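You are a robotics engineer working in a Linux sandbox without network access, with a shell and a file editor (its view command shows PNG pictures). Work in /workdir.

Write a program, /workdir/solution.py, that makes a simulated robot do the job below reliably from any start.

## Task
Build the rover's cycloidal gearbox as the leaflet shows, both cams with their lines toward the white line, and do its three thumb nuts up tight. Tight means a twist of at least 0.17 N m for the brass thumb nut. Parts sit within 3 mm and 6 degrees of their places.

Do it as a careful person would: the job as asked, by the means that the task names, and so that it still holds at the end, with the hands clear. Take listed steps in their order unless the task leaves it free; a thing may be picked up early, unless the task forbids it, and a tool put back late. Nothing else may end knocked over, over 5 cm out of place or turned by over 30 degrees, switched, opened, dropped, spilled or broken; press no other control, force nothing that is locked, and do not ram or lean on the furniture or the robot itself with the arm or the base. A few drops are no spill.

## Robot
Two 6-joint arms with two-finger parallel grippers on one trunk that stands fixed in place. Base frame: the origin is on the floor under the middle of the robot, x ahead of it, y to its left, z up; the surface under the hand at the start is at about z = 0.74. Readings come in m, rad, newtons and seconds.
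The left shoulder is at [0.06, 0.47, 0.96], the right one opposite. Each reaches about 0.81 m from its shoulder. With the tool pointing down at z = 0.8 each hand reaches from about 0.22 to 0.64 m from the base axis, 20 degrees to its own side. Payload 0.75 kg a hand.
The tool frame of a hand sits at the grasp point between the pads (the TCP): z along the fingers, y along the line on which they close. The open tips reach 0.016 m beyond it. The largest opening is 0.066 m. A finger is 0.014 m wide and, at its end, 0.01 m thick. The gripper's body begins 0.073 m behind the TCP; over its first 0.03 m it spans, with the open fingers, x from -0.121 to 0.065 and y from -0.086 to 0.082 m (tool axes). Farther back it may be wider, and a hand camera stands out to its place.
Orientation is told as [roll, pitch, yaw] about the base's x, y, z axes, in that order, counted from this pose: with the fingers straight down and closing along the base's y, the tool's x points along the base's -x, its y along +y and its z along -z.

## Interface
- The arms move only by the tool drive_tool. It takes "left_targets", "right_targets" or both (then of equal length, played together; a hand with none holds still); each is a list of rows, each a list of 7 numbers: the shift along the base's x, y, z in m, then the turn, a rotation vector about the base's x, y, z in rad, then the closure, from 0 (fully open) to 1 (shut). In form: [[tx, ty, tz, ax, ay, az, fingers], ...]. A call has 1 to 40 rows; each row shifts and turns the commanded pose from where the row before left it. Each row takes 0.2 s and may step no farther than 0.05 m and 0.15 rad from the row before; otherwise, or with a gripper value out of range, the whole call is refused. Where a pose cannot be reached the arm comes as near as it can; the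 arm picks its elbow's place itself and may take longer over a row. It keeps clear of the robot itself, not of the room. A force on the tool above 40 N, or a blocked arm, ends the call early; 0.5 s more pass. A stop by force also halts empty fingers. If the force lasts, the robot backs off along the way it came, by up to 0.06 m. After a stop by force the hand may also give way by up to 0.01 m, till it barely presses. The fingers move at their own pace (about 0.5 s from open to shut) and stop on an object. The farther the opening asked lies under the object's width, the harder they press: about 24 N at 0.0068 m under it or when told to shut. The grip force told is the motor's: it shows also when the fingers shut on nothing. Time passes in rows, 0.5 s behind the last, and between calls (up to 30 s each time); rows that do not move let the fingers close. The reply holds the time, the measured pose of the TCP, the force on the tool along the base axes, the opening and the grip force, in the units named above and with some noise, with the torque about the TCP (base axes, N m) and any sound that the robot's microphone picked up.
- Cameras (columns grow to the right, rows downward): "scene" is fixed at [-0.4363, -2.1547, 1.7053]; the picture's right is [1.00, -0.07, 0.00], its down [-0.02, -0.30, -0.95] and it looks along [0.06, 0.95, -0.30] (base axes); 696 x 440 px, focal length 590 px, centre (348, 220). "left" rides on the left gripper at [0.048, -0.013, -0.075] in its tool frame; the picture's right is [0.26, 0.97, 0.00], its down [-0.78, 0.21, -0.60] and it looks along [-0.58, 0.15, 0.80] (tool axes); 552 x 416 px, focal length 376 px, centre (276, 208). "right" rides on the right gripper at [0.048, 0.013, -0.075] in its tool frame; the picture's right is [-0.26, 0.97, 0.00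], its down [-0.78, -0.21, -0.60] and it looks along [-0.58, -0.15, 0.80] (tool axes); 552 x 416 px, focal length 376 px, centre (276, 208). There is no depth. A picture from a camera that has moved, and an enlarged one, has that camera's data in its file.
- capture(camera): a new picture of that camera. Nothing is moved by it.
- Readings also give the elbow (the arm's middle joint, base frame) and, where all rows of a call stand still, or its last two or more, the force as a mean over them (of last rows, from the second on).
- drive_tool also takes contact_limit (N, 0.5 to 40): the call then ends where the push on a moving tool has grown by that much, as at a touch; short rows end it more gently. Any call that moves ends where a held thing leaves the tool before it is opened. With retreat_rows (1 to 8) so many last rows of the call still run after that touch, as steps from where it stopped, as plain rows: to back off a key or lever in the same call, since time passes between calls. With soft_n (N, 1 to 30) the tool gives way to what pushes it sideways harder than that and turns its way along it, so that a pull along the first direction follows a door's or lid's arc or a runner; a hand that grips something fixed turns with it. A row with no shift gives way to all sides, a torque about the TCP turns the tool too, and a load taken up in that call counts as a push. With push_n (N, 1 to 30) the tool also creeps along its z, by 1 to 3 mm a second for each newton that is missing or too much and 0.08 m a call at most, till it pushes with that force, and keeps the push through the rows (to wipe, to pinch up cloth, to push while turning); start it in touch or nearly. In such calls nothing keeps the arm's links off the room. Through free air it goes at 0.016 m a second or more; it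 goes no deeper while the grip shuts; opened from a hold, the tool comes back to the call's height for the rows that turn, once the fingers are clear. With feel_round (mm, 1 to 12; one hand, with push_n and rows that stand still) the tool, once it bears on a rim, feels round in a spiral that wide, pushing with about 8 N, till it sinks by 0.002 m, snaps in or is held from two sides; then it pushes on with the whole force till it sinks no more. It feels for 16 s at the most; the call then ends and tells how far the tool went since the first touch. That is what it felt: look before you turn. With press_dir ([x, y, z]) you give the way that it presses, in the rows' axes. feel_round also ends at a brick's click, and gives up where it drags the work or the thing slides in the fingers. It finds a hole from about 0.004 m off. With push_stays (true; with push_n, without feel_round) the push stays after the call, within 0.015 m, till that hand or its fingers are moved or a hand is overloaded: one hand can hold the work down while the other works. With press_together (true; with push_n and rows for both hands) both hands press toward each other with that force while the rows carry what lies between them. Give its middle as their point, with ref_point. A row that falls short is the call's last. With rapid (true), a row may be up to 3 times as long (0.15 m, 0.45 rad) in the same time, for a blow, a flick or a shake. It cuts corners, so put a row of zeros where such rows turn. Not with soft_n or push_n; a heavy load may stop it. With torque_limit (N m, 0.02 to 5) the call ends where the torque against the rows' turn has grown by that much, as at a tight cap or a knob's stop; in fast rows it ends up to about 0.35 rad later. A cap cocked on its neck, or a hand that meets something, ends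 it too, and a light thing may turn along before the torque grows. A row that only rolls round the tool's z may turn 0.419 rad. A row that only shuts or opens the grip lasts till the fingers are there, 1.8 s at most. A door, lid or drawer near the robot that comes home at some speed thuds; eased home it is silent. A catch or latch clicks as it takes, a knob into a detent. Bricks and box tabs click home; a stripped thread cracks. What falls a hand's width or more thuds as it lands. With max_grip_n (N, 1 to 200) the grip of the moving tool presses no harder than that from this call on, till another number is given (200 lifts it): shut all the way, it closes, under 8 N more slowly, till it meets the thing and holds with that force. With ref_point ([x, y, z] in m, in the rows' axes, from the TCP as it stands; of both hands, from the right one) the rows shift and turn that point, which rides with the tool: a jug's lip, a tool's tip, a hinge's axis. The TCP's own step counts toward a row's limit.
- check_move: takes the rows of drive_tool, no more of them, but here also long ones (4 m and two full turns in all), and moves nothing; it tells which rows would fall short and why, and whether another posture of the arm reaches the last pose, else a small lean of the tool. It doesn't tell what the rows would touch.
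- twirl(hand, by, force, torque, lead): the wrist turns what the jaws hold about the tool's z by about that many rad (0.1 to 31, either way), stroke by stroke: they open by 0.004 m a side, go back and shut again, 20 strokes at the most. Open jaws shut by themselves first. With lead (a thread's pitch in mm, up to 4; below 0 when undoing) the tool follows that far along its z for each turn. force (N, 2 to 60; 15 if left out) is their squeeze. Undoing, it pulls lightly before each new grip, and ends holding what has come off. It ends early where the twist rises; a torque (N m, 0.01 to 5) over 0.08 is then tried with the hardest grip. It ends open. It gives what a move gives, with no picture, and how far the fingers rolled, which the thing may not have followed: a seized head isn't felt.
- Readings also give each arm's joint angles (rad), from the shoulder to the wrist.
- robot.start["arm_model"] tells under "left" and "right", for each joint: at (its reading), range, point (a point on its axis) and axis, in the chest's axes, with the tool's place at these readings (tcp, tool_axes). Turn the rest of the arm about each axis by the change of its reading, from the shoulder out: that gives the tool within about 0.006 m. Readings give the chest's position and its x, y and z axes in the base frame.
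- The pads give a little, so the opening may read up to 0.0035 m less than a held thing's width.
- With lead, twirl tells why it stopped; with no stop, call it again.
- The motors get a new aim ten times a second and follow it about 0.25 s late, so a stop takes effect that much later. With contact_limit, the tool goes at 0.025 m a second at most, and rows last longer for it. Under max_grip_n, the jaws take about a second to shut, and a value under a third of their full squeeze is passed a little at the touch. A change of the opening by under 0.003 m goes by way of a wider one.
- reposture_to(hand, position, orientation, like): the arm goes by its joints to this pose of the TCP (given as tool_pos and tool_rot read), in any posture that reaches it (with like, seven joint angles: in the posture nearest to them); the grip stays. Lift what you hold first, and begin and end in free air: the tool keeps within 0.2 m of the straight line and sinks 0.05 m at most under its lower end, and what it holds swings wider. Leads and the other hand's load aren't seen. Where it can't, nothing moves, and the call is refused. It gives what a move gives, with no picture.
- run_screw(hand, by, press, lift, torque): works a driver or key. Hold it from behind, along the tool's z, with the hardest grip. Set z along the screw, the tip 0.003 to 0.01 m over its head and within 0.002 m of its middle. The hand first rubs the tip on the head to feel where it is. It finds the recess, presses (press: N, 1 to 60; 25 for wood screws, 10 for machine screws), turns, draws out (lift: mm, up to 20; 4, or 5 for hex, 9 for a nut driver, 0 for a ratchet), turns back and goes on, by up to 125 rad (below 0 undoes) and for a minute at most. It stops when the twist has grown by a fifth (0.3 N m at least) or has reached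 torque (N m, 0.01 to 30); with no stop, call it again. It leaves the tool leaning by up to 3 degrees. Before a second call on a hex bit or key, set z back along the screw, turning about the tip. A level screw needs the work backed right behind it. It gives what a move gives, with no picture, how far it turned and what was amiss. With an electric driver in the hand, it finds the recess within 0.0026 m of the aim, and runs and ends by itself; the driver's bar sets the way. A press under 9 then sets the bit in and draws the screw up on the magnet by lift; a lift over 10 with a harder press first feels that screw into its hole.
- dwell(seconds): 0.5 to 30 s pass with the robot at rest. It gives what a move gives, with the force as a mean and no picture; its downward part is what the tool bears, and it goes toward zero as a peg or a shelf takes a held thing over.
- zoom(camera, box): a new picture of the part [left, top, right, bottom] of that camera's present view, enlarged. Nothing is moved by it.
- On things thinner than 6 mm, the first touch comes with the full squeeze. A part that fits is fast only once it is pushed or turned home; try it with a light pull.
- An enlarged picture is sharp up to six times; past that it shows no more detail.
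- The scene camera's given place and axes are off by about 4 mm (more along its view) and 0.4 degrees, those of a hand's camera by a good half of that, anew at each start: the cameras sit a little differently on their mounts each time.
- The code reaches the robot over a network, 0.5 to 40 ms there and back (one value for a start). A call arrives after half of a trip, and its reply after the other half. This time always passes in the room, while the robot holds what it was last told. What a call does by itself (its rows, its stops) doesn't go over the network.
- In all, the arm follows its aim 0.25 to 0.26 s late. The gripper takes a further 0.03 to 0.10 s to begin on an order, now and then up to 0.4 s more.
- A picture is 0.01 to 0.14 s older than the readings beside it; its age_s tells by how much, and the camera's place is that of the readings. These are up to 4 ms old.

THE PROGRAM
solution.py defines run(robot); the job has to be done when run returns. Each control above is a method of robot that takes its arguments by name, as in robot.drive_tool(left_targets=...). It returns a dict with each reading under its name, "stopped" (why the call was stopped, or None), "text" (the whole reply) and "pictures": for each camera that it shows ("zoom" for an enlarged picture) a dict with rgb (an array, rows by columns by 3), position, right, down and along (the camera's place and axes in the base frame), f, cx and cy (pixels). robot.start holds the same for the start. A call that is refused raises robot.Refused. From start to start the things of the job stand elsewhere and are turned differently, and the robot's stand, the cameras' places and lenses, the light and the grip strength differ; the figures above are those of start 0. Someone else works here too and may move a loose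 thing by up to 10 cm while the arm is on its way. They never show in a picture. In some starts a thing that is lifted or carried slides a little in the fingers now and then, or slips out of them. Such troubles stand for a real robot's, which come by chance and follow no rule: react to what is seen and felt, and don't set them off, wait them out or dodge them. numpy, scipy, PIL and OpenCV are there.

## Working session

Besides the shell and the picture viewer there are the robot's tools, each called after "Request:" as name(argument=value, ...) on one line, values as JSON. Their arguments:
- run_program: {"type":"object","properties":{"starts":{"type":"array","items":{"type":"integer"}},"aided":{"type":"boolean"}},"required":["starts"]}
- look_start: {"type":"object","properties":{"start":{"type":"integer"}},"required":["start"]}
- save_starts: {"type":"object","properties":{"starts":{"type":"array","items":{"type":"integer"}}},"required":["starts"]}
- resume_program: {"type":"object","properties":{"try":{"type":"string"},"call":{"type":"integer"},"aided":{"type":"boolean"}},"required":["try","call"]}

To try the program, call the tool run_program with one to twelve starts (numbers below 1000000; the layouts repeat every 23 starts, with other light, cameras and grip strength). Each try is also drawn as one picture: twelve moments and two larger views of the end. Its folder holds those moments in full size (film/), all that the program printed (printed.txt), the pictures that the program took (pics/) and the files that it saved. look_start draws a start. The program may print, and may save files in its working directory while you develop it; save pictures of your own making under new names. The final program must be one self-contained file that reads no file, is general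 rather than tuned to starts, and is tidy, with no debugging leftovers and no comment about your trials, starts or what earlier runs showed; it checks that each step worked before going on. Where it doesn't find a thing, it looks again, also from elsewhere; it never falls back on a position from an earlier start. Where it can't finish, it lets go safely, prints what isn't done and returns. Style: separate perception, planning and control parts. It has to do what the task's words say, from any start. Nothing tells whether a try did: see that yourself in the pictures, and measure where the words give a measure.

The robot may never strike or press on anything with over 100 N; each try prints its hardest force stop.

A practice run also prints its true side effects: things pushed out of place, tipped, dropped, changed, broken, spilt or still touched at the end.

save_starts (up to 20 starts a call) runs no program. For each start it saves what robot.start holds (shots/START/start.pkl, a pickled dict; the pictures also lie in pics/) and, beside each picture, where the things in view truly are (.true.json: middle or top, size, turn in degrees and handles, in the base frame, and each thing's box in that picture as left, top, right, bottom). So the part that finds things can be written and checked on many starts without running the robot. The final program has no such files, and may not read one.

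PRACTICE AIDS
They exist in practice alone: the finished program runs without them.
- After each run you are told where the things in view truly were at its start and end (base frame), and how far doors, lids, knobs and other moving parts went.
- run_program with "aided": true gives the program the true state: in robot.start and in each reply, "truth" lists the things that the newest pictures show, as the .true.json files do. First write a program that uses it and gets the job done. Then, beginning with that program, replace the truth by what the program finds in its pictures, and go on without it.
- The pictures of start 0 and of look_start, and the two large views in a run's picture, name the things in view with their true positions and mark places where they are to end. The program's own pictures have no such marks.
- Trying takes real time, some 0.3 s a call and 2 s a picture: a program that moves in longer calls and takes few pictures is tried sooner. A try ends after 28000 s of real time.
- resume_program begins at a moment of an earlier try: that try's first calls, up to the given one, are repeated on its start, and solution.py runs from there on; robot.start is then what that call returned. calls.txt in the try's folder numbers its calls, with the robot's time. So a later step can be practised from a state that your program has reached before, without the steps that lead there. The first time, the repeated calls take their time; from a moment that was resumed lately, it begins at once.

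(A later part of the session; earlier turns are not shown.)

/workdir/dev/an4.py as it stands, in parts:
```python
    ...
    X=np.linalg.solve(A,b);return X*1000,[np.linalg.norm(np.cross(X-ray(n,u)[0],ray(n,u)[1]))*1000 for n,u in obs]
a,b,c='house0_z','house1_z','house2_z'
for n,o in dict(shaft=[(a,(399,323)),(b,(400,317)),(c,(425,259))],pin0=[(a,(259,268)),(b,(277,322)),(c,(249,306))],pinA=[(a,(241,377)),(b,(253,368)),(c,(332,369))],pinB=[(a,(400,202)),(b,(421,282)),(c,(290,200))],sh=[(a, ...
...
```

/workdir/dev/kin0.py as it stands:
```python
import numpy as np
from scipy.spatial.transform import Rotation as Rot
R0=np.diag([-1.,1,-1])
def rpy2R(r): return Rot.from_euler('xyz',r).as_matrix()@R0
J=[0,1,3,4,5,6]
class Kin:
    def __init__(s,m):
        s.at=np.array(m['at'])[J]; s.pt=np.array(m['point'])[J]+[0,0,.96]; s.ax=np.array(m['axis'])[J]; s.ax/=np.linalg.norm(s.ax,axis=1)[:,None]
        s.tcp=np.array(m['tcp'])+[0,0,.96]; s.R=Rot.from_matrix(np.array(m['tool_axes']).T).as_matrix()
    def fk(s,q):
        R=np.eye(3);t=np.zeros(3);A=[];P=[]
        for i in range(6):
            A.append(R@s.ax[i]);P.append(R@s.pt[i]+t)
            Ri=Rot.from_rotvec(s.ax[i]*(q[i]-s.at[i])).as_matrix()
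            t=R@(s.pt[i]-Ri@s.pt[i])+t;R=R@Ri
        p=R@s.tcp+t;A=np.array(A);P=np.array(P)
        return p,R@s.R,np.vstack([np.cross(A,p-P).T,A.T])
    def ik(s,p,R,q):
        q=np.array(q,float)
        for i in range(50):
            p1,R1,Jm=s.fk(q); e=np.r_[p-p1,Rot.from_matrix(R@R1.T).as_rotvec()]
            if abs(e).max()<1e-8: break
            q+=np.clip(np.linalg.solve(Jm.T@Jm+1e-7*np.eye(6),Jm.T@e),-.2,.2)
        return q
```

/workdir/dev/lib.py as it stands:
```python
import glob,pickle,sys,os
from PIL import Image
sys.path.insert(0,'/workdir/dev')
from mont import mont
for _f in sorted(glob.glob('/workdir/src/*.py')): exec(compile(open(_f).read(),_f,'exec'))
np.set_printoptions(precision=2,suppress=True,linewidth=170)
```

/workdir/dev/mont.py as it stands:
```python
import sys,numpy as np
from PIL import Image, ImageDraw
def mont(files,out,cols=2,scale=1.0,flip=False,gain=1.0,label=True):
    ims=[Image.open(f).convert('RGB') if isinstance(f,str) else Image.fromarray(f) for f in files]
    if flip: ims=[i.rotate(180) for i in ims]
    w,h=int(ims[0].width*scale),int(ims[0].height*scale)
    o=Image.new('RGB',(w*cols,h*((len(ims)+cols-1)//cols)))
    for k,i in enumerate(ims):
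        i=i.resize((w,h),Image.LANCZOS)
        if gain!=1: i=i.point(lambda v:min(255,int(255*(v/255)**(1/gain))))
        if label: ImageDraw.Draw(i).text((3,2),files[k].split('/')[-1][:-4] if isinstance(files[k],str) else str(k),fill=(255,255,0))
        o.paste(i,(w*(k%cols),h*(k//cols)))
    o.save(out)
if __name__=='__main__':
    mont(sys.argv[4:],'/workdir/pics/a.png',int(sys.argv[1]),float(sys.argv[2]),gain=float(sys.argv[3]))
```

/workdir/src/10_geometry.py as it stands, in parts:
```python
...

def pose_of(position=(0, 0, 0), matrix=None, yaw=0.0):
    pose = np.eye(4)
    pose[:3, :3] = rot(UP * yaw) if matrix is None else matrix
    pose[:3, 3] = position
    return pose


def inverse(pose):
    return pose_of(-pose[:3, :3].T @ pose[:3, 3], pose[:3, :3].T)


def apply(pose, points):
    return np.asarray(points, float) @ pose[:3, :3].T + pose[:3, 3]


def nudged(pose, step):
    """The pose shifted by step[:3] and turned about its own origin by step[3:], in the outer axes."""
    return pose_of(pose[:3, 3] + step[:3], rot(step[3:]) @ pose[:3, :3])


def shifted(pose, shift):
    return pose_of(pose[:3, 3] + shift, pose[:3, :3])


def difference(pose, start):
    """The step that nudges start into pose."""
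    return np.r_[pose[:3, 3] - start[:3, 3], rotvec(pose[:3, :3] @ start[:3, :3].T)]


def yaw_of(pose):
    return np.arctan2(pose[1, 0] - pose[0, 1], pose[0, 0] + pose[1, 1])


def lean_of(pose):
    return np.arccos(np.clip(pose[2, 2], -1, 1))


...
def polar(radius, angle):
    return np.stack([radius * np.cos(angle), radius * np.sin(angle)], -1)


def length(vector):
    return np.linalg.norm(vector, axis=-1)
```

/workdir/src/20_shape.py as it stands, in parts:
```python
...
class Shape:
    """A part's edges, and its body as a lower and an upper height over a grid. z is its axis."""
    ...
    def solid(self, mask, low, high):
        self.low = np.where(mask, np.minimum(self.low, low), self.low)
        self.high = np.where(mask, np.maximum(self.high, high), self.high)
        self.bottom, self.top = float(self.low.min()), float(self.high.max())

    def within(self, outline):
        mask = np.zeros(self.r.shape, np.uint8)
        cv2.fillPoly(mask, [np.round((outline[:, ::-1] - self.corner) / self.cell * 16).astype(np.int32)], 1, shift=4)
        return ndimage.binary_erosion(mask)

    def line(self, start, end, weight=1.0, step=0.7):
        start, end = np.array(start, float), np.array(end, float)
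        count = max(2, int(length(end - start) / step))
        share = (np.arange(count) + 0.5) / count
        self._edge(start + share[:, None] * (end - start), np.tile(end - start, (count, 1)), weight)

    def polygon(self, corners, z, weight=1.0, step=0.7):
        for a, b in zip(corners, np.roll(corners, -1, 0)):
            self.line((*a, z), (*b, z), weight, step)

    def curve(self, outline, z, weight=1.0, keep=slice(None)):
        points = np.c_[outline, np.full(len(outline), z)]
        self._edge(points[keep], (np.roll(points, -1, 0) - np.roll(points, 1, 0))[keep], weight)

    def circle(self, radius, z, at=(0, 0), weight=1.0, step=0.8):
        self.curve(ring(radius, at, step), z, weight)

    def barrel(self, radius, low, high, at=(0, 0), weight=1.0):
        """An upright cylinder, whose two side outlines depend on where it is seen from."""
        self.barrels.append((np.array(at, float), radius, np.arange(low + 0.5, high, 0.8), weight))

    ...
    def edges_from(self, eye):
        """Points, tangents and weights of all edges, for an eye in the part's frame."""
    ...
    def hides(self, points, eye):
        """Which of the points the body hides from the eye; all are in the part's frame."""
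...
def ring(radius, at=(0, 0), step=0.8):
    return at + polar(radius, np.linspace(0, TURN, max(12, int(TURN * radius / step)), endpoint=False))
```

View /workdir/pics/a.png

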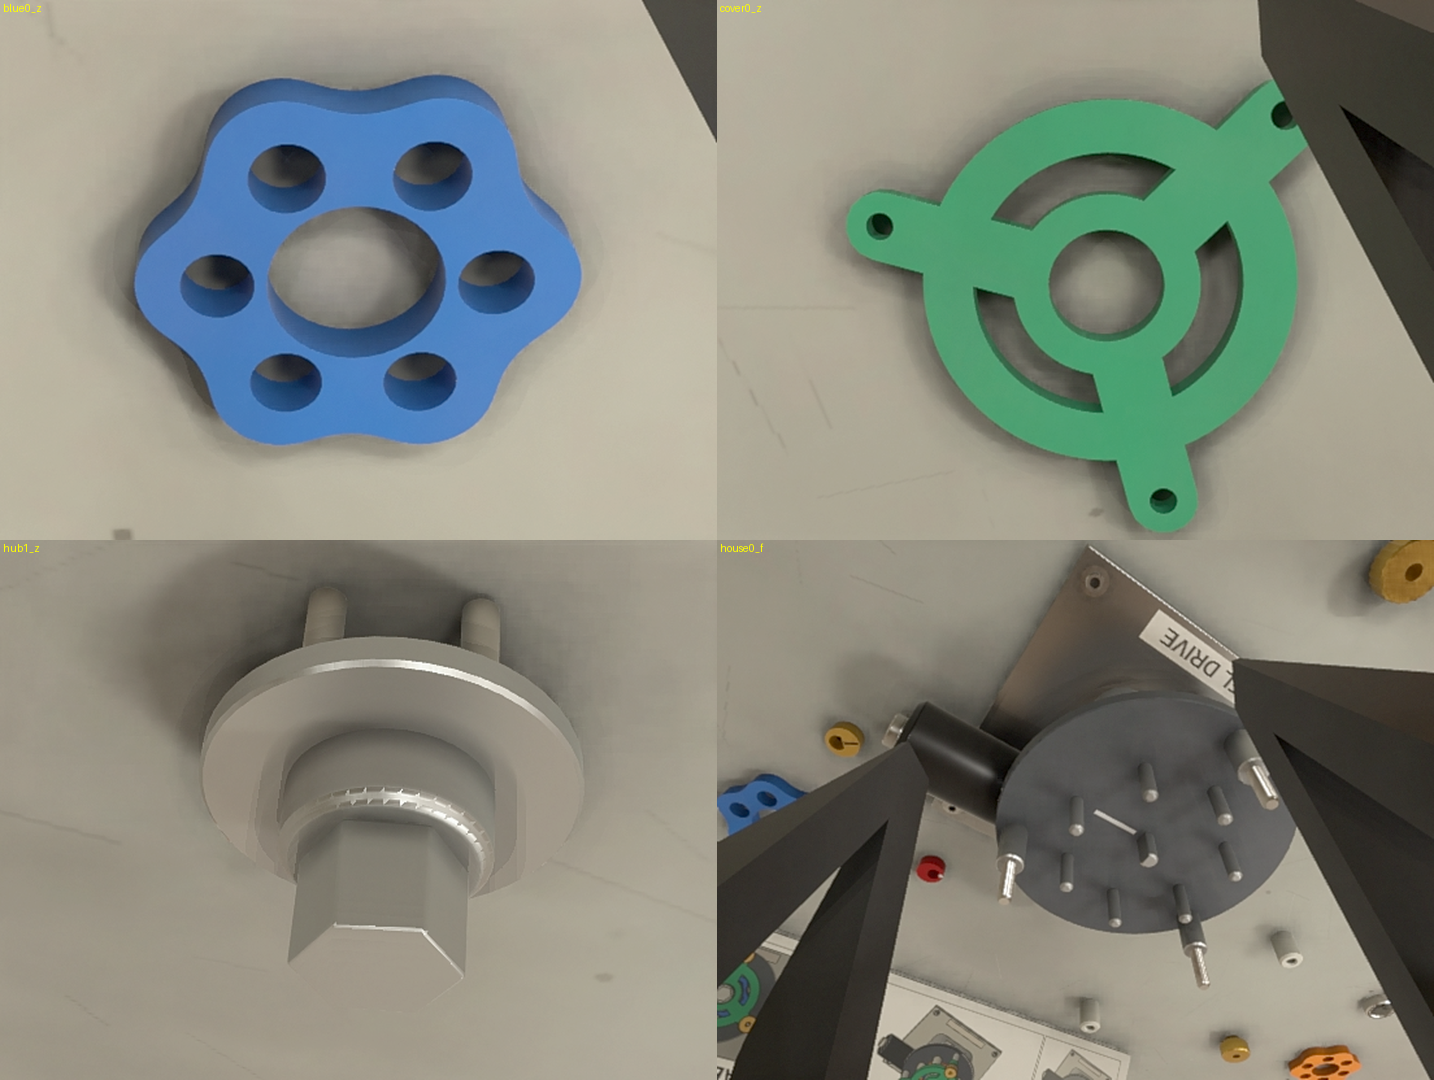

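```bash
cd /workdir; cat > src/30_fit.py <<'EOF'
# ======================================================================================
# Perception: fitting a shape's edges to pictures
# ======================================================================================

class Picture:
    """A picture with its lens data; free marks the pixels that no finger covers."""

    def __init__(self, data):
        self.rgb = np.ascontiguousarray(data["rgb"])
        self.f = float(data["f"])
        self.centre = np.array([data["cx"], data["cy"]], float) - 0.5
        self.smooth = cv2.GaussianBlur(self.rgb.astype(np.float32), (0, 0), 0.8)
        self.size = np.array(self.rgb.shape[1::-1])
        self.free = np.ones(self.rgb.shape[:2], bool)
        self.dx, self.dy = (cv2.Sobel(self.smooth, cv2.CV_32F, *order, scale=1 / 8) for order in ((1, 0), (0, 1)))
        self.grain = 0.6 + 2.0 * float(np.percentile(length(self.dx[::3, ::3]), 35))

    def project(self, points):
        return points[..., :2] / np.maximum(points[..., 2:], 1.0) * self.f + self.centre

    def rays(self, pixels):
        flat = (np.asarray(pixels, float) - self.centre) / self.f
        return np.concatenate([flat, np.ones_like(flat[..., :1])], -1)

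    def shows(self, pixels, margin=3):
        inside = ((pixels > margin) & (pixels < self.size - 1 - margin)).all(-1)
        whole = np.clip(np.round(pixels), 0, self.size - 1).astype(int)
        return inside & self.free[whole[..., 1], whole[..., 0]]

    def colours(self, pixels):
        grid = np.asarray(pixels, np.float32)
        flat = cv2.remap(self.smooth, grid.reshape(-1, grid.shape[-2], 2), None, cv2.INTER_LINEAR, borderMode=cv2.BORDER_REPLICATE)
        return flat.reshape(grid.shape[:-1] + (3,))

    def edge_maps(self, blur):
        """For eight directions of an edge's normal, how clearly such an edge shows at each pixel."""
        maps = []
        for angle in np.arange(8) * np.pi / 8:
            across = length(self.dx * np.float32(np.cos(angle)) + self.dy * np.float32(np.sin(angle)))
            along = length(self.dy * np.float32(np.cos(angle)) - self.dx * np.float32(np.sin(angle)))
            clear = np.maximum(across - along, 0)
            maps.append(cv2.GaussianBlur(clear / (clear + 2 * self.grain), (0, 0), blur))
        return np.array(maps)


@dataclass
class Fit:
    pose: np.ndarray
    information: np.ndarray     # what the pictures alone tell, as an inverse covariance of a nudge
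    score: float                # the share of the edges in view that were found
    count: int                  # how many edge points were in view
    picture_pose: np.ndarray = None


class Trace:
    """The edge points of a shape that one picture can show."""

    def __init__(self, shape, pose, picture, camera, others=(), spacing=2.5):
        self.picture, self.to_camera = picture, inverse(camera)
        eye = apply(inverse(pose), camera[:3, 3])
        self.points, self.tangents, self.weights = shape.edges_from(eye)
        self.index = np.arange(len(self.points))
        pixels, _, depth = self.at(pose)
        stride = np.maximum(1, np.round(spacing * depth / (0.8 * picture.f)))
        self.keep(picture.shows(pixels) & (depth > 20) & (self.index % stride == 0))
        self.keep(~shape.hides(self.points, eye))
        for other, place in others:
            points, viewer = apply(inverse(place) @ pose, self.points), apply(inverse(place), camera[:3, 3])
            hidden = other.hides(points, viewer)
            for side in (inverse(place) @ camera)[:3, :2].T:
                hidden |= other.hides(points + 0.5 * side, viewer) | other.hides(points - 0.5 * side, viewer)
            self.keep(~hidden)

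    def keep(self, which):
        self.points, self.tangents, self.weights, self.index = (
            a[which] for a in (self.points, self.tangents, self.weights, self.index))

    def at(self, pose):
        """Pixels, unit normals and depths of the points."""
        seen = self.to_camera @ pose
        points = apply(seen, self.points)
        pixels = self.picture.project(points)
        way = self.picture.project(points + 0.05 * self.tangents @ seen[:3, :3].T) - pixels
        return pixels, way[:, ::-1] * [1, -1] / np.maximum(length(way), 1e-9)[:, None], points[:, 2]

    def match(self, pose, width):
        """Finds for each point the likeliest edge along its normal, some width pixels from it at most."""
        pixels, self.normals, _ = self.at(pose)
        offsets = np.arange(-np.ceil(2 * width) - 1.5, np.ceil(2 * width) + 2, 0.5)
        profile = self.picture.colours(pixels[:, None] + offsets[:, None] * self.normals[:, None])
        slope, offsets = length(profile[:, 2:] - profile[:, :-2]), offsets[1:-1]
        middle = slope[:, 1:-1]
        clear = middle / (middle + 2 * self.picture.grain)
        merit = ((middle >= slope[:, :-2]) & (middle > slope[:, 2:])) * clear * np.exp(-0.5 * (offsets[1:-1] / width) ** 2)
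        rows, best = np.arange(len(pixels)), merit.argmax(1)
        before, peak, after = (slope[rows, best + k] for k in range(3))
        fine = np.clip(0.5 * (before - after) / np.minimum(before - 2 * peak + after, -1e-6), -0.5, 0.5)
        self.found = pixels + (offsets[best + 1] + 0.5 * fine)[:, None] * self.normals
        self.clear = np.clip((peak / self.picture.grain - 0.8) / 1.5, 0, 1) * (merit[rows, best] > 0)

    def linearise(self, pose):
        """Each point's distance in pixels to its edge, and how a nudge of the pose moves the point."""
        arms = self.points @ pose[:3, :3].T
        points = apply(self.to_camera, arms + pose[:3, 3])
        gaps = ((self.found - self.picture.project(points)) * self.normals).sum(1)
        pull = np.c_[self.normals, -(self.normals * points[:, :2]).sum(1) / points[:, 2]] * self.picture.f / points[:, 2:]
        pull = pull @ self.to_camera[:3, :3]
        return gaps, np.c_[pull, np.cross(arms, pull)]


def spread(shift, height=None, lean=DEG, yaw=DEG):
    """The inverse covariance of a nudge, from standard deviations."""
    return np.diag(1 / np.array([shift, shift, shift if height is None else height, lean, lean, yaw], float) ** 2)


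def fit_shape(shape, pose, views, prior, others=(), widths=(3, 2, 1.3, 1), expected=None):
    """Refines a pose on (picture, camera pose) views. The prior holds it to the expected pose."""
    expected = pose if expected is None else expected
    information, found, total, count = np.zeros((6, 6)), 0.0, 0.0, 0
    for number, width in enumerate(widths):
        if number in (0, len(widths) - 2):
            traces = [Trace(shape, pose, picture, camera, others) for picture, camera in views]
            traces = [trace for trace in traces if len(trace.points) > 5]
        if not traces:
            return Fit(pose, np.zeros((6, 6)), 0.0, 0)
        for trace in traces:
            trace.match(pose, width)
        for _ in range(3):
            information, pull, found, total, count = np.zeros((6, 6)), np.zeros(6), 0.0, 0.0, 0
            for trace in traces:
                gaps, rates = trace.linearise(pose)
                weights = trace.weights * trace.clear / (1 + (gaps / (0.6 * width)) ** 2) ** 2
                weights *= 4 / (1 + weights.sum() / 100)
                information += rates.T @ (rates * weights[:, None])
                pull += rates.T @ (gaps * weights)
                found += (trace.weights * trace.clear * (abs(gaps) < 1.1)).sum()
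                total, count = total + trace.weights.sum(), count + len(gaps)
            pose = nudged(pose, np.linalg.solve(information + prior, pull - prior @ difference(pose, expected)))
    return Fit(pose, information, found / total, count)


def search_shape(shape, pose, picture, camera, reach, yaws=(0.0,), others=(), level=True):
    """The pose, shifted by up to reach and turned by one of the yaws, whose edges show best.

    It shifts level with the table, or else across the line of sight."""
    scale = picture.f / length(pose[:3, 3] - camera[:3, 3])
    step = max(1, int(reach * scale / 24))
    maps = picture.edge_maps(0.6 + 0.6 * step) * picture.free
    ticks = np.arange(-int(reach * scale / step), int(reach * scale / step) + 1) * step
    shifts = np.array([s for s in itertools.product(ticks, ticks) if np.hypot(*s) <= ticks[-1] + 0.5])
    best = (-1.0, pose, np.zeros(2))
    for yaw in yaws:
        turned = pose @ pose_of(yaw=yaw)
        trace = Trace(shape, turned, picture, camera, others)
        trace.keep(slice(None, None, 1 + len(trace.points) // 260))
        if len(trace.points) > 5:
            pixels, normals, _ = trace.at(turned)
            bins = np.round(np.arctan2(normals[:, 1], normals[:, 0]) / np.pi * 8).astype(int) % 8
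            where = np.clip(np.round(pixels).astype(int)[None] + shifts[:, None], 0, picture.size - 1)
            scores = maps[bins, where[..., 1], where[..., 0]] @ trace.weights / (trace.weights.sum() + 5)
            scores *= 1 - 0.15 * (length(shifts) / max(ticks[-1], 1)) ** 2
            if scores.max() > best[0]:
                best = (scores.max(), turned, shifts[scores.argmax()])
    score, pose, shift = best
    anchor = apply(pose, UP * max(shape.top, 0) * 0.7)
    local = apply(inverse(camera), anchor)
    ray = camera[:3, :3] @ picture.rays(picture.project(local) + shift)
    depth = (anchor[2] - camera[2, 3]) / ray[2] if level else local[2]
    return shifted(pose, camera[:3, 3] + ray * depth - anchor), score


EOF
cat > dev/dims.py <<'EOF'
from lib import *
def housing(p):
    s=Shape(75,.3);s.solid(s.r<p['R']-.3,-p['T'],0)
    s.circle(p['R'],-p['c']);s.circle(p['R']-p['c'],0);s.circle(p['R'],-p['T'])
    s.polygon(np.array([[p['l0'],-p['lw']],[p['l1'],-p['lw']],[p['l1'],p['lw']],[p['l0'],p['lw']]]),.05)
    for at in polar(p['pinR'],np.arange(7)*TURN/7):
        s.solid(np.hypot(s.x-at[0],s.y-at[1])<p['pr']-.3,0,p['ph']-p['pc'])
        s.barrel(p['pr'],0,p['ph']-p['pc'],at);s.circle(p['pr'],0,at);s.circle(p['pr'],p['ph']-p['pc'],at);s.circle(p['pt'],p['ph'],at)
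    for at in polar(p['stR'],p['sta']+np.arange(3)*TURN/3):
        d=np.hypot(s.x-at[0],s.y-at[1]);s.solid(d<p['sr']-.3,0,p['sh']-.5);s.solid(d<p['tr']-.3,0,p['th']-1)
        s.barrel(p['sr'],0,p['sh']-.5,at);s.circle(p['sr'],0,at);s.circle(p['sr'],p['sh']-.5,at);s.barrel(p['tr'],p['sh'],p['th']-1,at);s.circle(p['tt'],p['th'],at)
    o=ring(p['dr'],step=.5);o[:,0]=np.minimum(o[:,0],p['df']);s.solid(s.within(o),0,p['dh']-.8);s.curve(o,0);s.curve(o,p['dh']-p['dc']);s.barrel(p['dr'],0,p['dh']-1)
    return s
def cam(p):
    s=Shape(9,.1);o=ring(p['hr'],step=.4);o[:,0]=np.minimum(o[:,0],p['hf']);o=o+[p['hx'],0]
    s.solid((s.r<p['R']-.1)&~ndimage.binary_dilation(s.within(o),iterations=3),0,8)
    s.circle(p['R'],8,step=.4);s.circle(p['Rb'],p['zb'],step=.4);s.barrel(p['R'],1,8);s.curve(o,8)
    s.polygon(np.array([[p['l0'],-p['lw']],[p['l1'],-p['lw']],[p['l1'],p['lw']],[p['l0'],p['lw']]]),8.1,step=.3)
    return s
def bearing(p):
    s=Shape(13,.1);s.solid((s.r<p['R']-.1)&(s.r>p['ri']+.1),p['zc'],8-p['zc'])
    for r,z in((p['R'],8-p['zc']),(p['R'],p['zb']),(p['s0'],8),(p['s1'],8),(p['ri'],8-p['zi']),(p['ri'],p['zi'])): s.circle(r,z,step=.4)
    s.barrel(p['R'],1,7);return s
def roller(p):
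    s=Shape(9,.1);s.solid((s.r<p['R']-.1)&(s.r>p['ri']+.1),p['zb'],22-p['zc'])
    for r,z in((p['R'],22-p['zc']),(p['R'],p['zb']),(p['s0'],22),(p['s1'],22),(p['ri'],22-p['zi'])): s.circle(r,z,step=.4)
    s.barrel(p['R'],2,20);return s
def nut(p):
    s=Shape(13,.1);s.solid((s.r<p['R']-.4)&(s.r>p['ri']+.1),p['zb'],15)
    for r,z in((p['R'],p['zb']),(p['s0'],16),(p['ri'],16)): s.circle(r,z,step=.4)
    s.barrel(p['R'],8,15);return s
def disc(p,phase):
    t=np.linspace(0,TURN,300,endpoint=False);c=p['pinR']*np.exp(1j*t)-p['e']*np.exp(7j*t);d=p['pinR']*np.exp(1j*t)-7*p['e']*np.exp(7j*t);c=(c-p['rr']*d/abs(d))*np.exp(1j*phase);o=np.c_[c.real,c.imag]
    s=Shape(33,.15);m=s.within(o)&(s.r>p['b']+.15)
    s.curve(o,8);s.curve(o,p['zb']);s.circle(p['b'],8);s.circle(p['b'],p['zi'])
    for at in polar(p['hR'],np.arange(6)*TURN/6): m&=np.hypot(s.x-at[0],s.y-at[1])>p['hr']+.15;s.circle(p['hr'],8,at);s.circle(p['hr'],p['zh'],at)
    s.solid(m,max(p['zb'],p['zi'],p['zh']),8);return s
def cover(p):
    s=Shape(70,.25);m=(s.r<p['R']-.2)&(s.r>p['r1']+.2)|(s.r<p['r2']-.2)&(s.r>p['b']+.2)
    for k in range(3):
        a=k*TURN/3;M=rot(UP*a)[:2,:2];u,v=s.x*np.cos(a)+s.y*np.sin(a),-s.x*np.sin(a)+s.y*np.cos(a)
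        m|=(np.hypot(u-np.clip(u,15,p['E']),v)<p['w']-.2)&(u>15);m&=np.hypot(u-p['E'],v)>p['hr']+.2
        for z in(8,0.):
            s.circle(p['hr'],z if z else p['zh'],M@[p['E'],0])
            s.curve((polar(p['w'],np.linspace(-1.5,1.5,30))+[p['E'],0])@M.T,z,keep=slice(1,-1))
            for sg in(-1,1):
                for u0,u1 in((22,33),(44,59)): s.line((*(M@[u0,sg*p['w']]),z),(*(M@[u1,sg*p['w']]),z))
            for r,a0 in((p['R'],.22),(p['r1'],.28),(p['r2'],.42)): s.curve(polar(r,a+np.linspace(a0,TURN/3-a0,60)),z,keep=slice(1,-1))
    s.circle(p['b'],8);s.circle(p['b'],p['zi']);s.solid(m,.3,8);return s
def hub(p):
    s=Shape(27,.15);s.solid(s.r<p['R']-.15,p['f0'],p['f1']-p['c']);s.solid(s.r<p['br']-.15,p['f0'],p['b1']);o=polar(p['hx'],np.arange(6)*TURN/6);s.solid(s.within(o),20,45.6)
    s.circle(p['R'],p['f0']);s.circle(p['R'],p['f1']-p['c']);s.circle(p['R']-p['c'],p['f1']);s.circle(p['br'],p['f1']);s.circle(p['br'],p['b1']);s.barrel(p['br'],p['f1'],p['b1']);s.polygon(o*p['k'],46)
    for c in o: s.line((*c,31),(*c,45))
    for at in polar(p['pR'],p['pa']+np.arange(6)*TURN/6): s.solid(np.hypot(s.x-at[0],s.y-at[1])<p['pr']-.15,1,16);s.barrel(p['pr'],2,15,at)
    return s
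def draw(shape,pose,pic,cam,others=(),k=1,gain=1.4):
    im=cv2.resize((255*(pic.rgb/255.)**(1/gain)).astype(np.uint8),None,fx=k,fy=k,interpolation=cv2.INTER_CUBIC);t=Trace(shape,pose,pic,cam,others,spacing=4)
    for u in t.at(pose)[0]: cv2.circle(im,tuple(np.round(((u+.5)*k-.5)*16).astype(int)),10,(255,0,255),-1,cv2.LINE_AA,4)
    return im
def measure(make,p,pose,views,reach,yaws=(0,),fixed=(),iters=6,zsig=3,name=''):
    s=make(p);poses=[]
    for pic,cam in views:
        q,sc=search_shape(s,pose,pic,cam,reach,yaws);poses.append(fit_shape(s,q,[(pic,cam)],spread(5,2,.3*DEG,10*DEG),widths=(6,4,3,2)).pose)
    keys=[k for k in p if k not in fixed];p0=dict(p);n=len(keys);start=[q.copy() for q in poses]
    for it in range(iters):
        s=make(p);sol=Shape.solid;Shape.solid=lambda *a:None
        alt=[make({**p,k:p[k]+1e-5}) for k in keys];Shape.solid=sol
        N=n+6*len(views);H=np.zeros((N,N));g=np.zeros(N);w_=max(1,4-it*.8);rms=[]
        for i,(pic,cam) in enumerate(views):
            t=Trace(s,poses[i],pic,cam,spacing=1);t.match(poses[i],w_);gap,rate=t.linearise(poses[i]);Jm=np.zeros((len(gap),N));Jm[:,n+6*i:n+6*i+6]=rate
            eye=apply(inverse(poses[i]),cam[:3,3])
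            for j,a in enumerate(alt):
                P=a.edges_from(eye)[0]
                if len(P)==len(s.edges_from(eye)[0]): Jm[:,j]=((P[t.index]-t.points)@poses[i][:3,:3].T*rate[:,:3]).sum(1)/1e-5
            w=t.clear/(1+(gap/(.6*w_))**2)**2;H+=Jm.T@(Jm*w[:,None]);g+=Jm.T@(gap*w);rms.append(np.median(abs(gap[t.clear>.5])))
            P=spread(5,.3,.15*DEG,10*DEG)*5;d=difference(poses[i],pose);d[[0,1,5]]=0;d[3:5]=poses[i][[2,2],[1,0]]*[1,-1] if 0 else np.cross(UP,poses[i][:3,2])[:2];H[n+6*i:n+6*i+6,n+6*i:n+6*i+6]+=P;g[n+6*i:n+6*i+6]-=P@d
        H[:n,:n]+=np.eye(n)*.3;g[:n]-=.3*np.array([p[k]-p0[k] for k in keys]);x=np.linalg.solve(H,g)
        p={**p,**{k:p[k]+x[j] for j,k in enumerate(keys)}};poses=[nudged(q,x[n+6*i:n+6*i+6]) for i,q in enumerate(poses)]
    print(name,{k:round(float(v),2) for k,v in p.items()},'px',np.array(rms));print('   ',[(q[:3,3].round(1).tolist(),round(yaw_of(q)/DEG,1),round(lean_of(q)/DEG,2)) for q in poses])
    s=make(p);return [draw(s,q,pic,cam) for q,(pic,cam) in zip(poses,views)]
if __name__=='__main__':
    out,am=pickle.load(open('/workdir/runs/007_start4/log.pkl','rb'));D={o[0]:o for o in out}
    def V(*ns): return [(Picture({**D[n][4],'rgb':np.array(Image.open(f'/workdir/runs/007_start4/{n}.png'))}),pose_of(D[n][5]['position']*1000,np.c_[D[n][5]['right'],D[n][5]['down'],D[n][5]['along']])) for n in ns]
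    ims=[]
    ims+=measure(housing,dict(R=69,c=.5,T=6,l0=6.4,l1=28.4,lw=1,pinR=38,pr=3,ph=21,pc=1.5,pt=1.6,stR=60,sta=30*DEG,sr=6,sh=22.5,tr=2.9,th=44,tt=2.2,dr=4,df=2.5,dh=15.5,dc=.8),pose_of((447,1.3,800),yaw=-90*DEG),V('house0_z','house1_z','house2_z','house4_z','house0_f','house2_f'),5,name='housing')[:3]
    ims+=measure(cam,dict(R=8.5,Rb=8.5,zb=0,hr=4.2,hf=2.8,hx=-2.5,l0=.6,l1=8,lw=.7),pose_of((514,-139,740),yaw=120*DEG),V('gold0_z','gold1_z'),6,name='gold')[:1]
    ims+=measure(cam,dict(R=8.5,Rb=8.5,zb=0,hr=4.2,hf=2.8,hx=2.5,l0=5.7,l1=8,lw=.7),pose_of((576,-65,740),yaw=103*DEG),V('red1_z'),8,np.arange(24)*TURN/24,name='red')
    ims+=measure(bearing,dict(R=12.5,ri=8.7,zc=.8,zb=.8,zi=.8,s0=9.8,s1=11.3),pose_of((326,-233,740)),V('bear0_z','bear1_z'),6,name='bearing')[1:]
    ims+=measure(roller,dict(R=8,ri=3.25,zc=1.8,zb=1.8,zi=1,s0=4.3,s1=6.2),pose_of((386,344,740)),V('roller0_z','roller1_z'),6,name='roller')[1:]
    ims+=measure(nut,dict(R=12.3,ri=3.2,zb=5,s0=11.3),pose_of((306,28,740)),V('nut0_z','nut1_z'),6,name='nut')[1:]
    dp=dict(pinR=38,e=2.5,rr=8.4,b=12.8,hR=20,hr=5.3,zb=0,zi=0,zh=0)
    ims+=measure(lambda p:disc(p,30*DEG),dp,pose_of((590,-155,740)),V('blue0_z','blue1_z'),6,np.arange(30)*2*DEG,fixed=['pinR'],name='blue')[:1]
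    ims+=measure(lambda p:disc(p,0),dp,pose_of((608,346,740)),V('orange0_z','orange1_z'),9,np.arange(30)*2*DEG,fixed=['pinR'],name='orange')[1:]
    ims+=measure(cover,dict(R=42.5,r1=32,r2=21,b=13,w=8,E=60,hr=3.3,zh=0,zi=0),pose_of((488,-375,740)),V('cover0_z','cover1_z'),6,np.arange(60)*2*DEG,name='cover')[1:]
    ims+=measure(hub,dict(R=25.5,f0=15,f1=20,c=.7,br=13,b1=29,hx=11,k=.97,pR=20,pr=2.5,pa=0),pose_of((412,452,740)),V('hub0_z','hub1_z','hub2_z'),6,np.arange(30)*2*DEG,name='hub')[1:2]
    mont(ims,'/workdir/pics/a.png',3,label=False)
EOF
time python3 dev/dims.py
```

```text
housing {'R': 68.77, 'c': 0.6, 'T': 7.41, 'l0': 5.89, 'l1': 27.92, 'lw': 1.07, 'pinR': 37.92, 'pr': 2.99, 'ph': 21.08, 'pc': 1.19, 'pt': 1.8, 'stR': 59.86, 'sta': 0.52, 'sr': 5.96, 'sh': 22.42, 'tr': 2.91, 'th': 43.84, 'tt': 2.02, 'dr': 3.96, 'df': 2.57, 'dh': 15.72, 'dc': 0.58} px [0.27 0.26 0.3  0.27 0.33 0.32]
    [([448.0, 1.2, 799.7], np.float64(-90.4), np.float64(0.16)), ([445.3, -0.1, 801.0], np.float64(-90.3), np.float64(0.39)), ([447.2, 0.6, 800.2], np.float64(-90.3), np.float64(0.45)), ([447.3, 0.0, 800.0], np.float64(-90.4), np.float64(0.38)), ([448.3, 1.0, 799.6], np.float64(-90.3), np.float64(0.24)), ([447.3, 0.6, 800.1], np.float64(-90.3), np.float64(0.3))]
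gold {'R': 8.66, 'Rb': 8.65, 'zb': -0.22, 'hr': 4.34, 'hf': 2.84, 'hx': -2.57, 'l0': 0.76, 'l1': 8.18, 'lw': 0.78} px [0.31 0.32]
    [([514.4, -140.0, 739.8], np.float64(120.1), np.float64(0.03)), ([514.8, -139.0, 740.3], np.float64(120.2), np.float64(0.0))]
red {'R': 8.63, 'Rb': 8.71, 'zb': 0.01, 'hr': 4.32, 'hf': 2.82, 'hx': 2.5, 'l0': 5.83, 'l1': 8.21, 'lw': 0.87} px [0.2]
    [([576.2, -64.0, 740.0], np.float64(102.7), np.float64(0.05))]
bearing {'R': 12.64, 'ri': 8.88, 'zc': 0.87, 'zb': 0.24, 'zi': 0.76, 's0': 10.04, 's1': 11.5} px [0.26 0.77]
    [([325.7, -229.4, 739.5], np.float64(-8.2), np.float64(0.09)), ([326.5, -227.4, 740.8], np.float64(-0.3), np.float64(0.36))]
roller {'R': 7.99, 'ri': 3.28, 'zc': 1.49, 'zb': 1.18, 'zi': 0.98, 's0': 4.29, 's1': 6.49} px [0.48 0.42]
    [([386.1, 345.1, 739.5], np.float64(-6.7), np.float64(0.07)), ([385.9, 345.6, 740.7], np.float64(-1.6), np.float64(0.06))]
nut {'R': 12.14, 'ri': 3.35, 'zb': 5.47, 's0': 11.37} px [0.21 0.94]
    [([305.2, 25.0, 740.0], np.float64(0.9), np.float64(0.01)), ([306.0, 23.8, 740.0], np.float64(5.0), np.float64(0.02))]
blue {'pinR': 38.0, 'e': 2.51, 'rr': 8.14, 'b': 12.97, 'hR': 20.26, 'hr': 5.45, 'zb': -0.08, 'zi': -0.03, 'zh': 0.0} px [0.19 0.35]
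    [([590.2, -155.9, 739.4], np.float64(25.9), np.float64(0.22)), ([589.9, -154.6, 740.9], np.float64(26.0), np.float64(0.08))]
orange {'pinR': 38.0, 'e': 2.49, 'rr': 8.4, 'b': 12.83, 'hR': 20.08, 'hr': 5.4, 'zb': 0.08, 'zi': 0.06, 'zh': 0.04} px [1.1  0.11]
    [([617.5, 347.7, 740.2], np.float64(44.8), np.float64(0.02)), ([606.0, 351.3, 739.7], np.float64(43.6), np.float64(0.17))]
cover {'R': 42.07, 'r1': 31.6, 'r2': 21.01, 'b': 12.86, 'w': 8.08, 'E': 59.67, 'hr': 3.23, 'zh': 0.49, 'zi': 0.18} px [1.03 0.88]
    [([488.8, -375.5, 740.0], np.float64(114.1), np.float64(0.0)), ([489.2, -372.1, 740.0], np.float64(113.7), np.float64(0.03))]
hub {'R': 25.85, 'f0': 14.52, 'f1': 19.12, 'c': 0.64, 'br': 13.01, 'b1': 28.56, 'hx': 11.02, 'k': 0.95, 'pR': 20.49, 'pr': 2.56, 'pa': -0.03} px [0.68 0.44 0.44]
    [([410.7, 455.9, 739.2], np.float64(41.1), np.float64(0.09)), ([412.0, 455.6, 740.6], np.float64(40.5), np.float64(0.07)), ([412.2, 454.7, 740.9], np.float64(40.5), np.float64(0.08))]
real	1m19.973s
user	1m37.831s
sys	0m1.335s
```

View /workdir/pics/a.png

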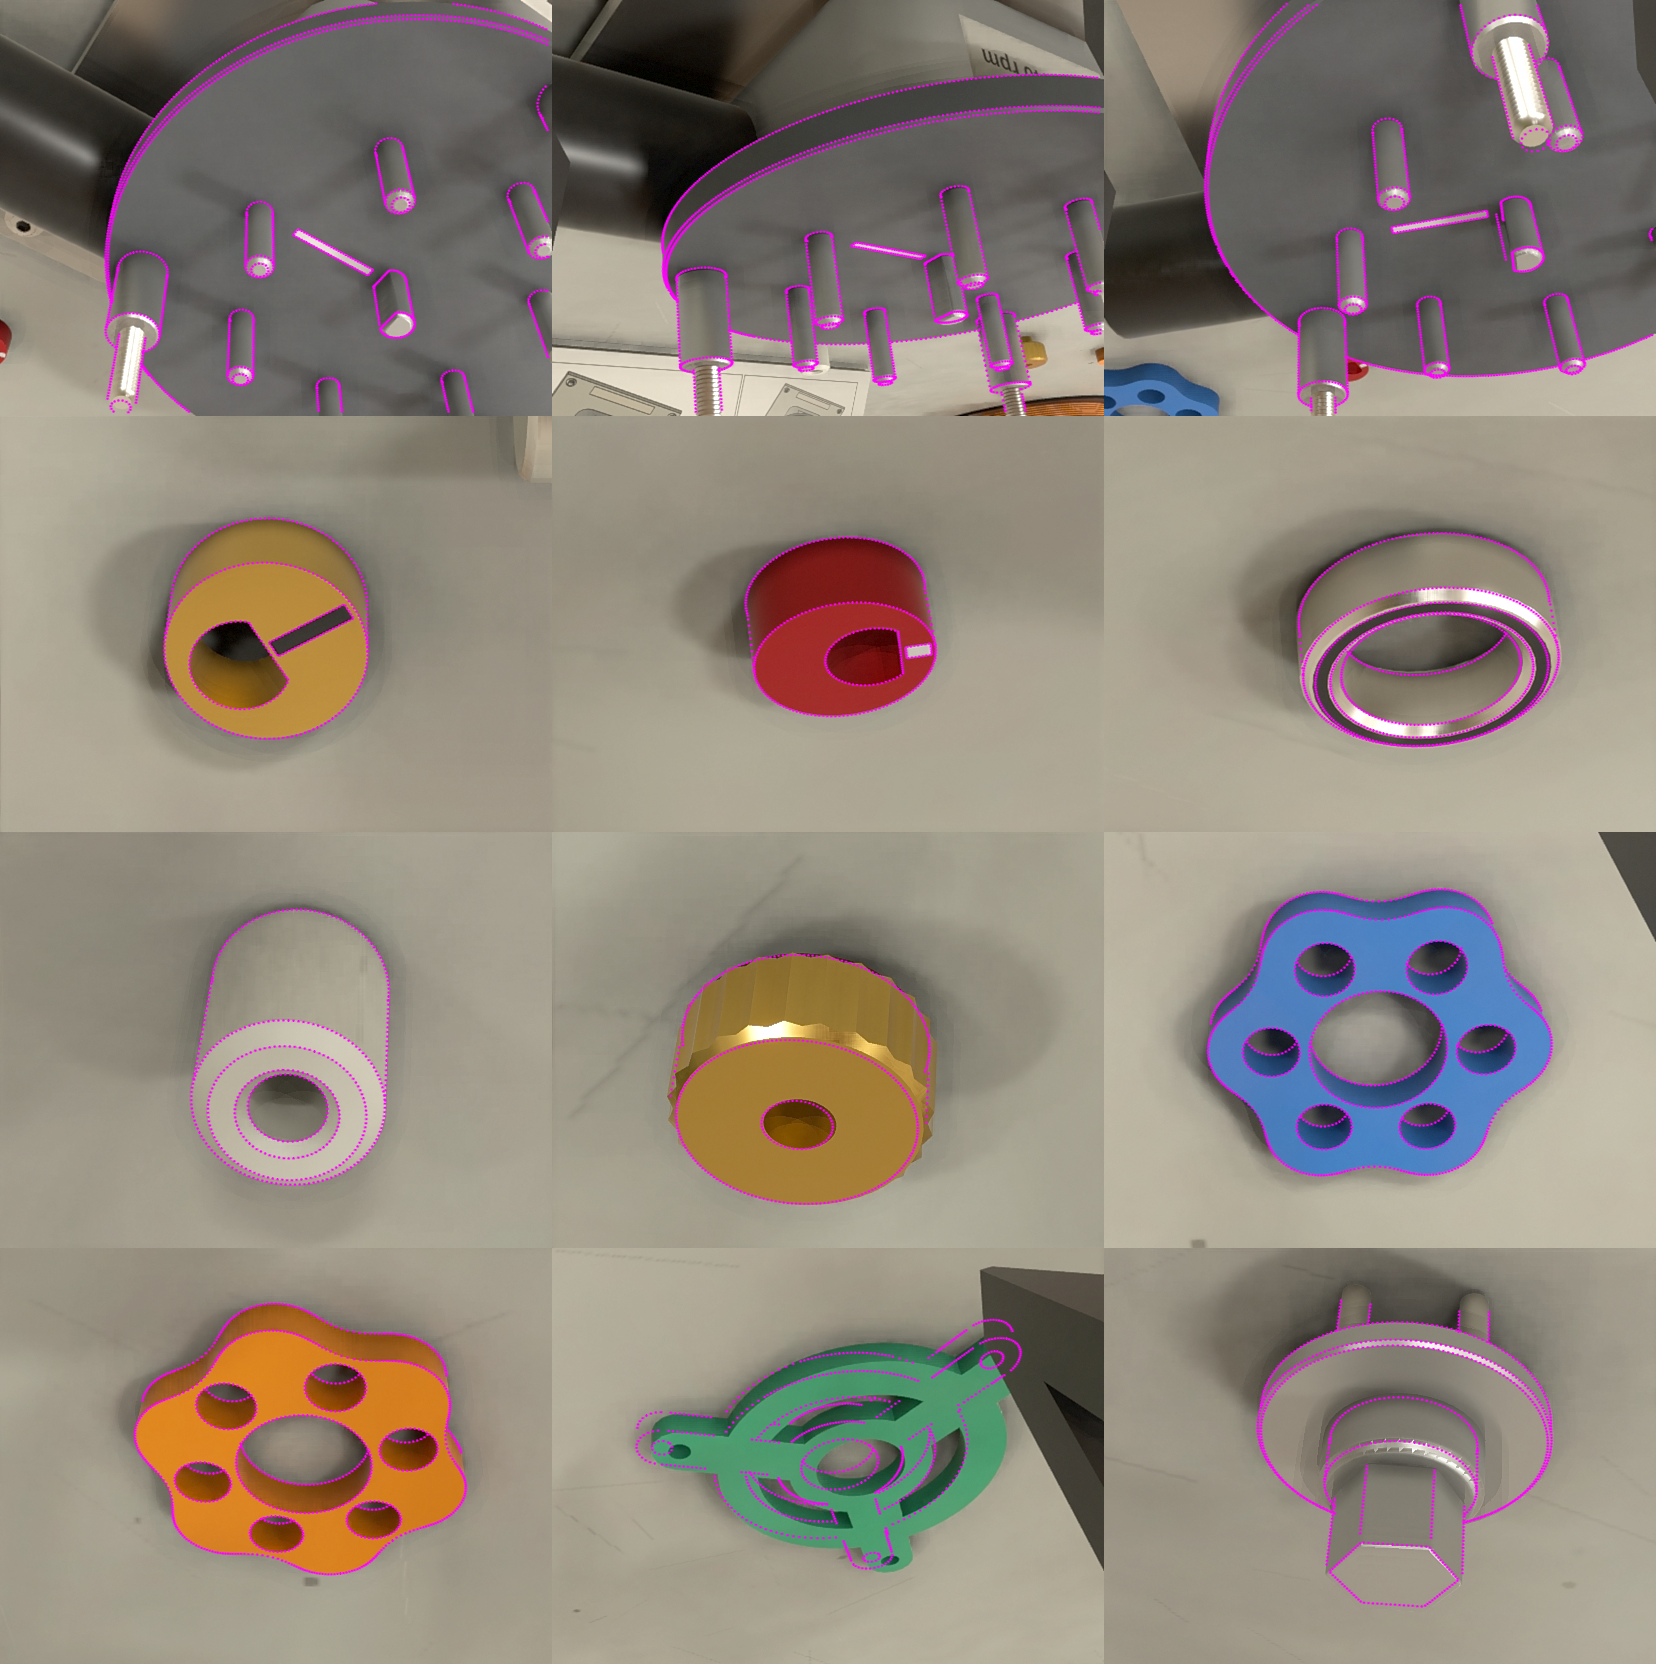

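```bash
cd /workdir; cat > dev/dims2.py <<'EOF'
from dims import *
from kin0 import rpy2R
out,am=pickle.load(open('/workdir/runs/007_start4/log.pkl','rb'));D={o[0]:o for o in out}
def P(n): return Picture({**D[n][4],'rgb':np.array(Image.open(f'/workdir/runs/007_start4/{n}.png'))})
def V(*ns): return [(P(n),pose_of(D[n][5]['position']*1000,np.c_[D[n][5]['right'],D[n][5]['down'],D[n][5]['along']])) for n in ns]
ims=[]
ims+=measure(cover,dict(R=42.5,r1=32,r2=21,b=13,w=8,E=60,hr=3.3,zh=0,zi=0),pose_of((488,-375,740),yaw=114*DEG),V('cover0_z','cover1_z'),20,np.arange(-4,5)*2*DEG,name='cover')[1:]
def sil(p,w,eye):
    """silhouette segments of both fingers"""
    S=[]
    for sg in(-1,1):
        c=lambda d,i,j:np.array([i*(p[0]+(p[1] if i>0 else p[6])*d),sg*(w/2+p[4]+(p[2]+p[3]*d if j else p[5]*d)),16-d])
        v=np.array([c(d,i,j) for d in(0,22) for i in(-1,1) for j in(0,1)])
        r=v-eye;u=(r[:,:2]/r[:,2:]).astype(np.float32);h=cv2.convexHull(u,returnPoints=False).ravel()
        for a,b in zip(h,np.roll(h,-1)):
            if a<4 or b<4: S.append((sg,a,b))
    return S
def pts(p,w,S):
    o=[];t=[]
    for sg,a,b in S:
        c=lambda d,i,j:np.array([i*(p[0]+(p[1] if i>0 else p[6])*d),sg*(w/2+p[4]+(p[2]+p[3]*d if j else p[5]*d)),16-d])
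        v=np.array([c(d,i,j) for d in(0,22) for i in(-1,1) for j in(0,1)]);n=25 if max(a,b)>3 else (12 if abs(a-b)==2 else 3)
        k=np.linspace(.12,.88,n)[:,None];o.append(v[a]*(1-k)+v[b]*k);t.append(np.tile(v[b]-v[a],(n,1)))
    return np.vstack(o),np.vstack(t)
def cam0(n):
    pic=D[n][4];p,R=D[n][3];return pose_of(R.T@(pic['position']-p)*1000,R.T@np.c_[pic['right'],pic['down'],pic['along']])
x=np.r_[4.5,.35,1.,.35,0,0,.35,np.zeros(12)];x[7:10]=[-1.4,.9,-2.6];x[13:16]=[-2,.9,-2.7]
names=[f'grip_{h}{i}' for h in('left','right') for i in(0,1,2)];pics={n:P(n) for n in names}
def cam(n,x): return nudged(cam0(n[:-1]+'0'),x[7:13] if 'left' in n else x[13:19])
for width in(12,12,8,6,4,3,2,1.5):
    M=[]
    for n in names:
        w=D[n][6]*1000;c=cam(n,x);S=sil(x,w,c[:3,3]);X,T=pts(x,w,S);pic=pics[n];u=pic.project(apply(inverse(c),X));d=pic.project(apply(inverse(c),X+.01*T))-u;nn=d[:,::-1]*[1,-1]/length(d)[:,None]
        off=np.arange(-2*width,2*width,.25);g=np.log(pic.colours(u[:,None]+off[:,None]*nn[:,None]).mean(2)+60);sl=abs(g[:,4:]-g[:,:-4]);b=sl.argmax(1)
        M.append((n,w,S,u+off[b+2][:,None]*nn,nn,sl.max(1)>.1))
    def res(x):
        return np.r_[np.concatenate([(((pics[n].project(apply(inverse(cam(n,x)),pts(x,w,S)[0]))-f)*nn).sum(1))*ok for n,w,S,f,nn,ok in M]),x[7:]/np.array(([3]*3+[.004]*3)*2),(x[1]-x[6])/.01]
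    r=least_squares(res,x,loss='cauchy',f_scale=width/3,x_scale='jac');x=r.x
print(x[:7],x[7:]*np.array(([1]*3+[1000]*3)*2),np.median(abs(r.fun)))
for n,w,S,f,nn,ok in M[::2]:
    im=cv2.resize((255*(pics[n].rgb/255.)**.6).astype(np.uint8),None,fx=1,fy=1)
    for u in pics[n].project(apply(inverse(cam(n,x)),pts(x,w,S)[0])): cv2.circle(im,tuple(np.round(u*16).astype(int)),10,(255,0,255),-1,cv2.LINE_AA,4)
    ims.append(im)
mont(ims,'/workdir/pics/a.png',2,label=False)
EOF
cd dev; time python3 dims2.py
```

```text
cover {'R': 43.75, 'r1': 32.64, 'r2': 22.19, 'b': 13.34, 'w': 8.83, 'E': 60.34, 'hr': 3.22, 'zh': 1.93, 'zi': -0.08} px [0.88 0.62]
    [([492.3, -369.7, 740.0], np.float64(114.9), np.float64(0.01)), ([494.4, -368.3, 740.1], np.float64(113.0), np.float64(0.07))]
[ 4.93  0.2   1.56  0.45 -0.07  0.09  0.34] [-3.3  -0.05  1.    0.26  1.1  -2.56 -4.91  1.75  3.39  0.63 -4.13  2.69] 0.23944278091136872
real	0m22.052s
user	0m28.069s
sys	0m0.790s
```

View /workdir/pics/a.png

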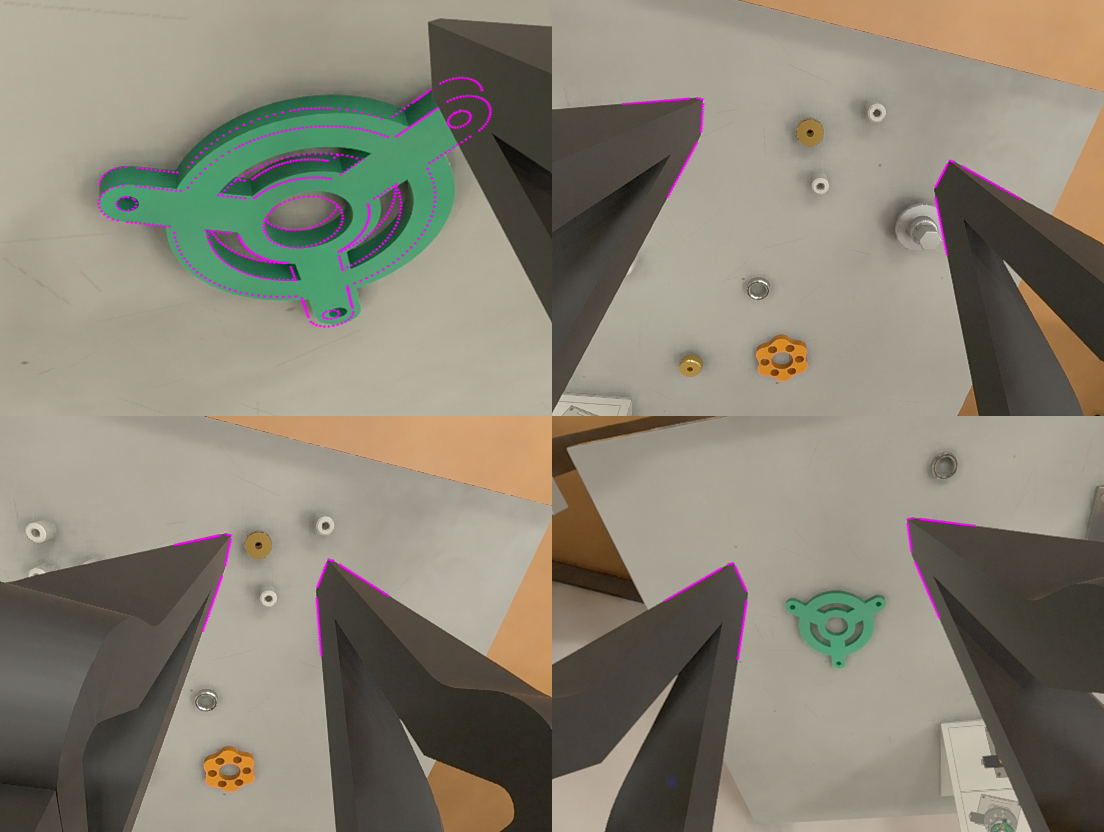

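```bash
cd /workdir/dev; sed -i 's/dict(R=42.5,r1=32,r2=21,b=13,w=8,E=60,hr=3.3,zh=0,zi=0),pose_of((488,-375,740)/dict(R=47,r1=34,r2=23.5,b=14.3,w=8.5,E=60,hr=3.3,zh=0,zi=0),pose_of((488,-375,740)/' dims2.py; sed -i 's/((22,33),(44,59))/((24,32),(48,59))/' dims.py; sed -i 's|(x\[1\]-x\[6\])/.01\]|(x[1]-x[6])/.0003,x[5]/float(sys.argv[1])]|; s/^for n,w,S,f,nn,ok in M\[::2\]:/for n,w,S,f,nn,ok in []:/' dims2.py; python3 dims2.py 1; python3 dims2.py 0.0001 | tail -1
```

```text
cover {'R': 47.31, 'r1': 34.14, 'r2': 23.68, 'b': 14.67, 'w': 9.08, 'E': 60.23, 'hr': 3.5, 'zh': 0.05, 'zi': 0.01} px [0.19 0.38]
    [([493.7, -369.1, 739.5], np.float64(113.7), np.float64(0.1)), ([493.4, -366.1, 740.8], np.float64(113.9), np.float64(0.14))]
[ 5.    0.26  1.6   0.45 -0.05  0.08  0.26] [  1.85   0.03   3.6    1.06 -56.86  -2.33   0.34   1.69   6.05  -0.05 -63.81   2.57] 0.2341365239395278
[5.05 0.19 1.26 0.31 0.46 0.   0.19] [ -6.81   2.01  -2.98  18.48  49.72   4.8   -8.2   -0.18  -0.48 -17.05  42.26  -3.71] 0.26156311102811675
```

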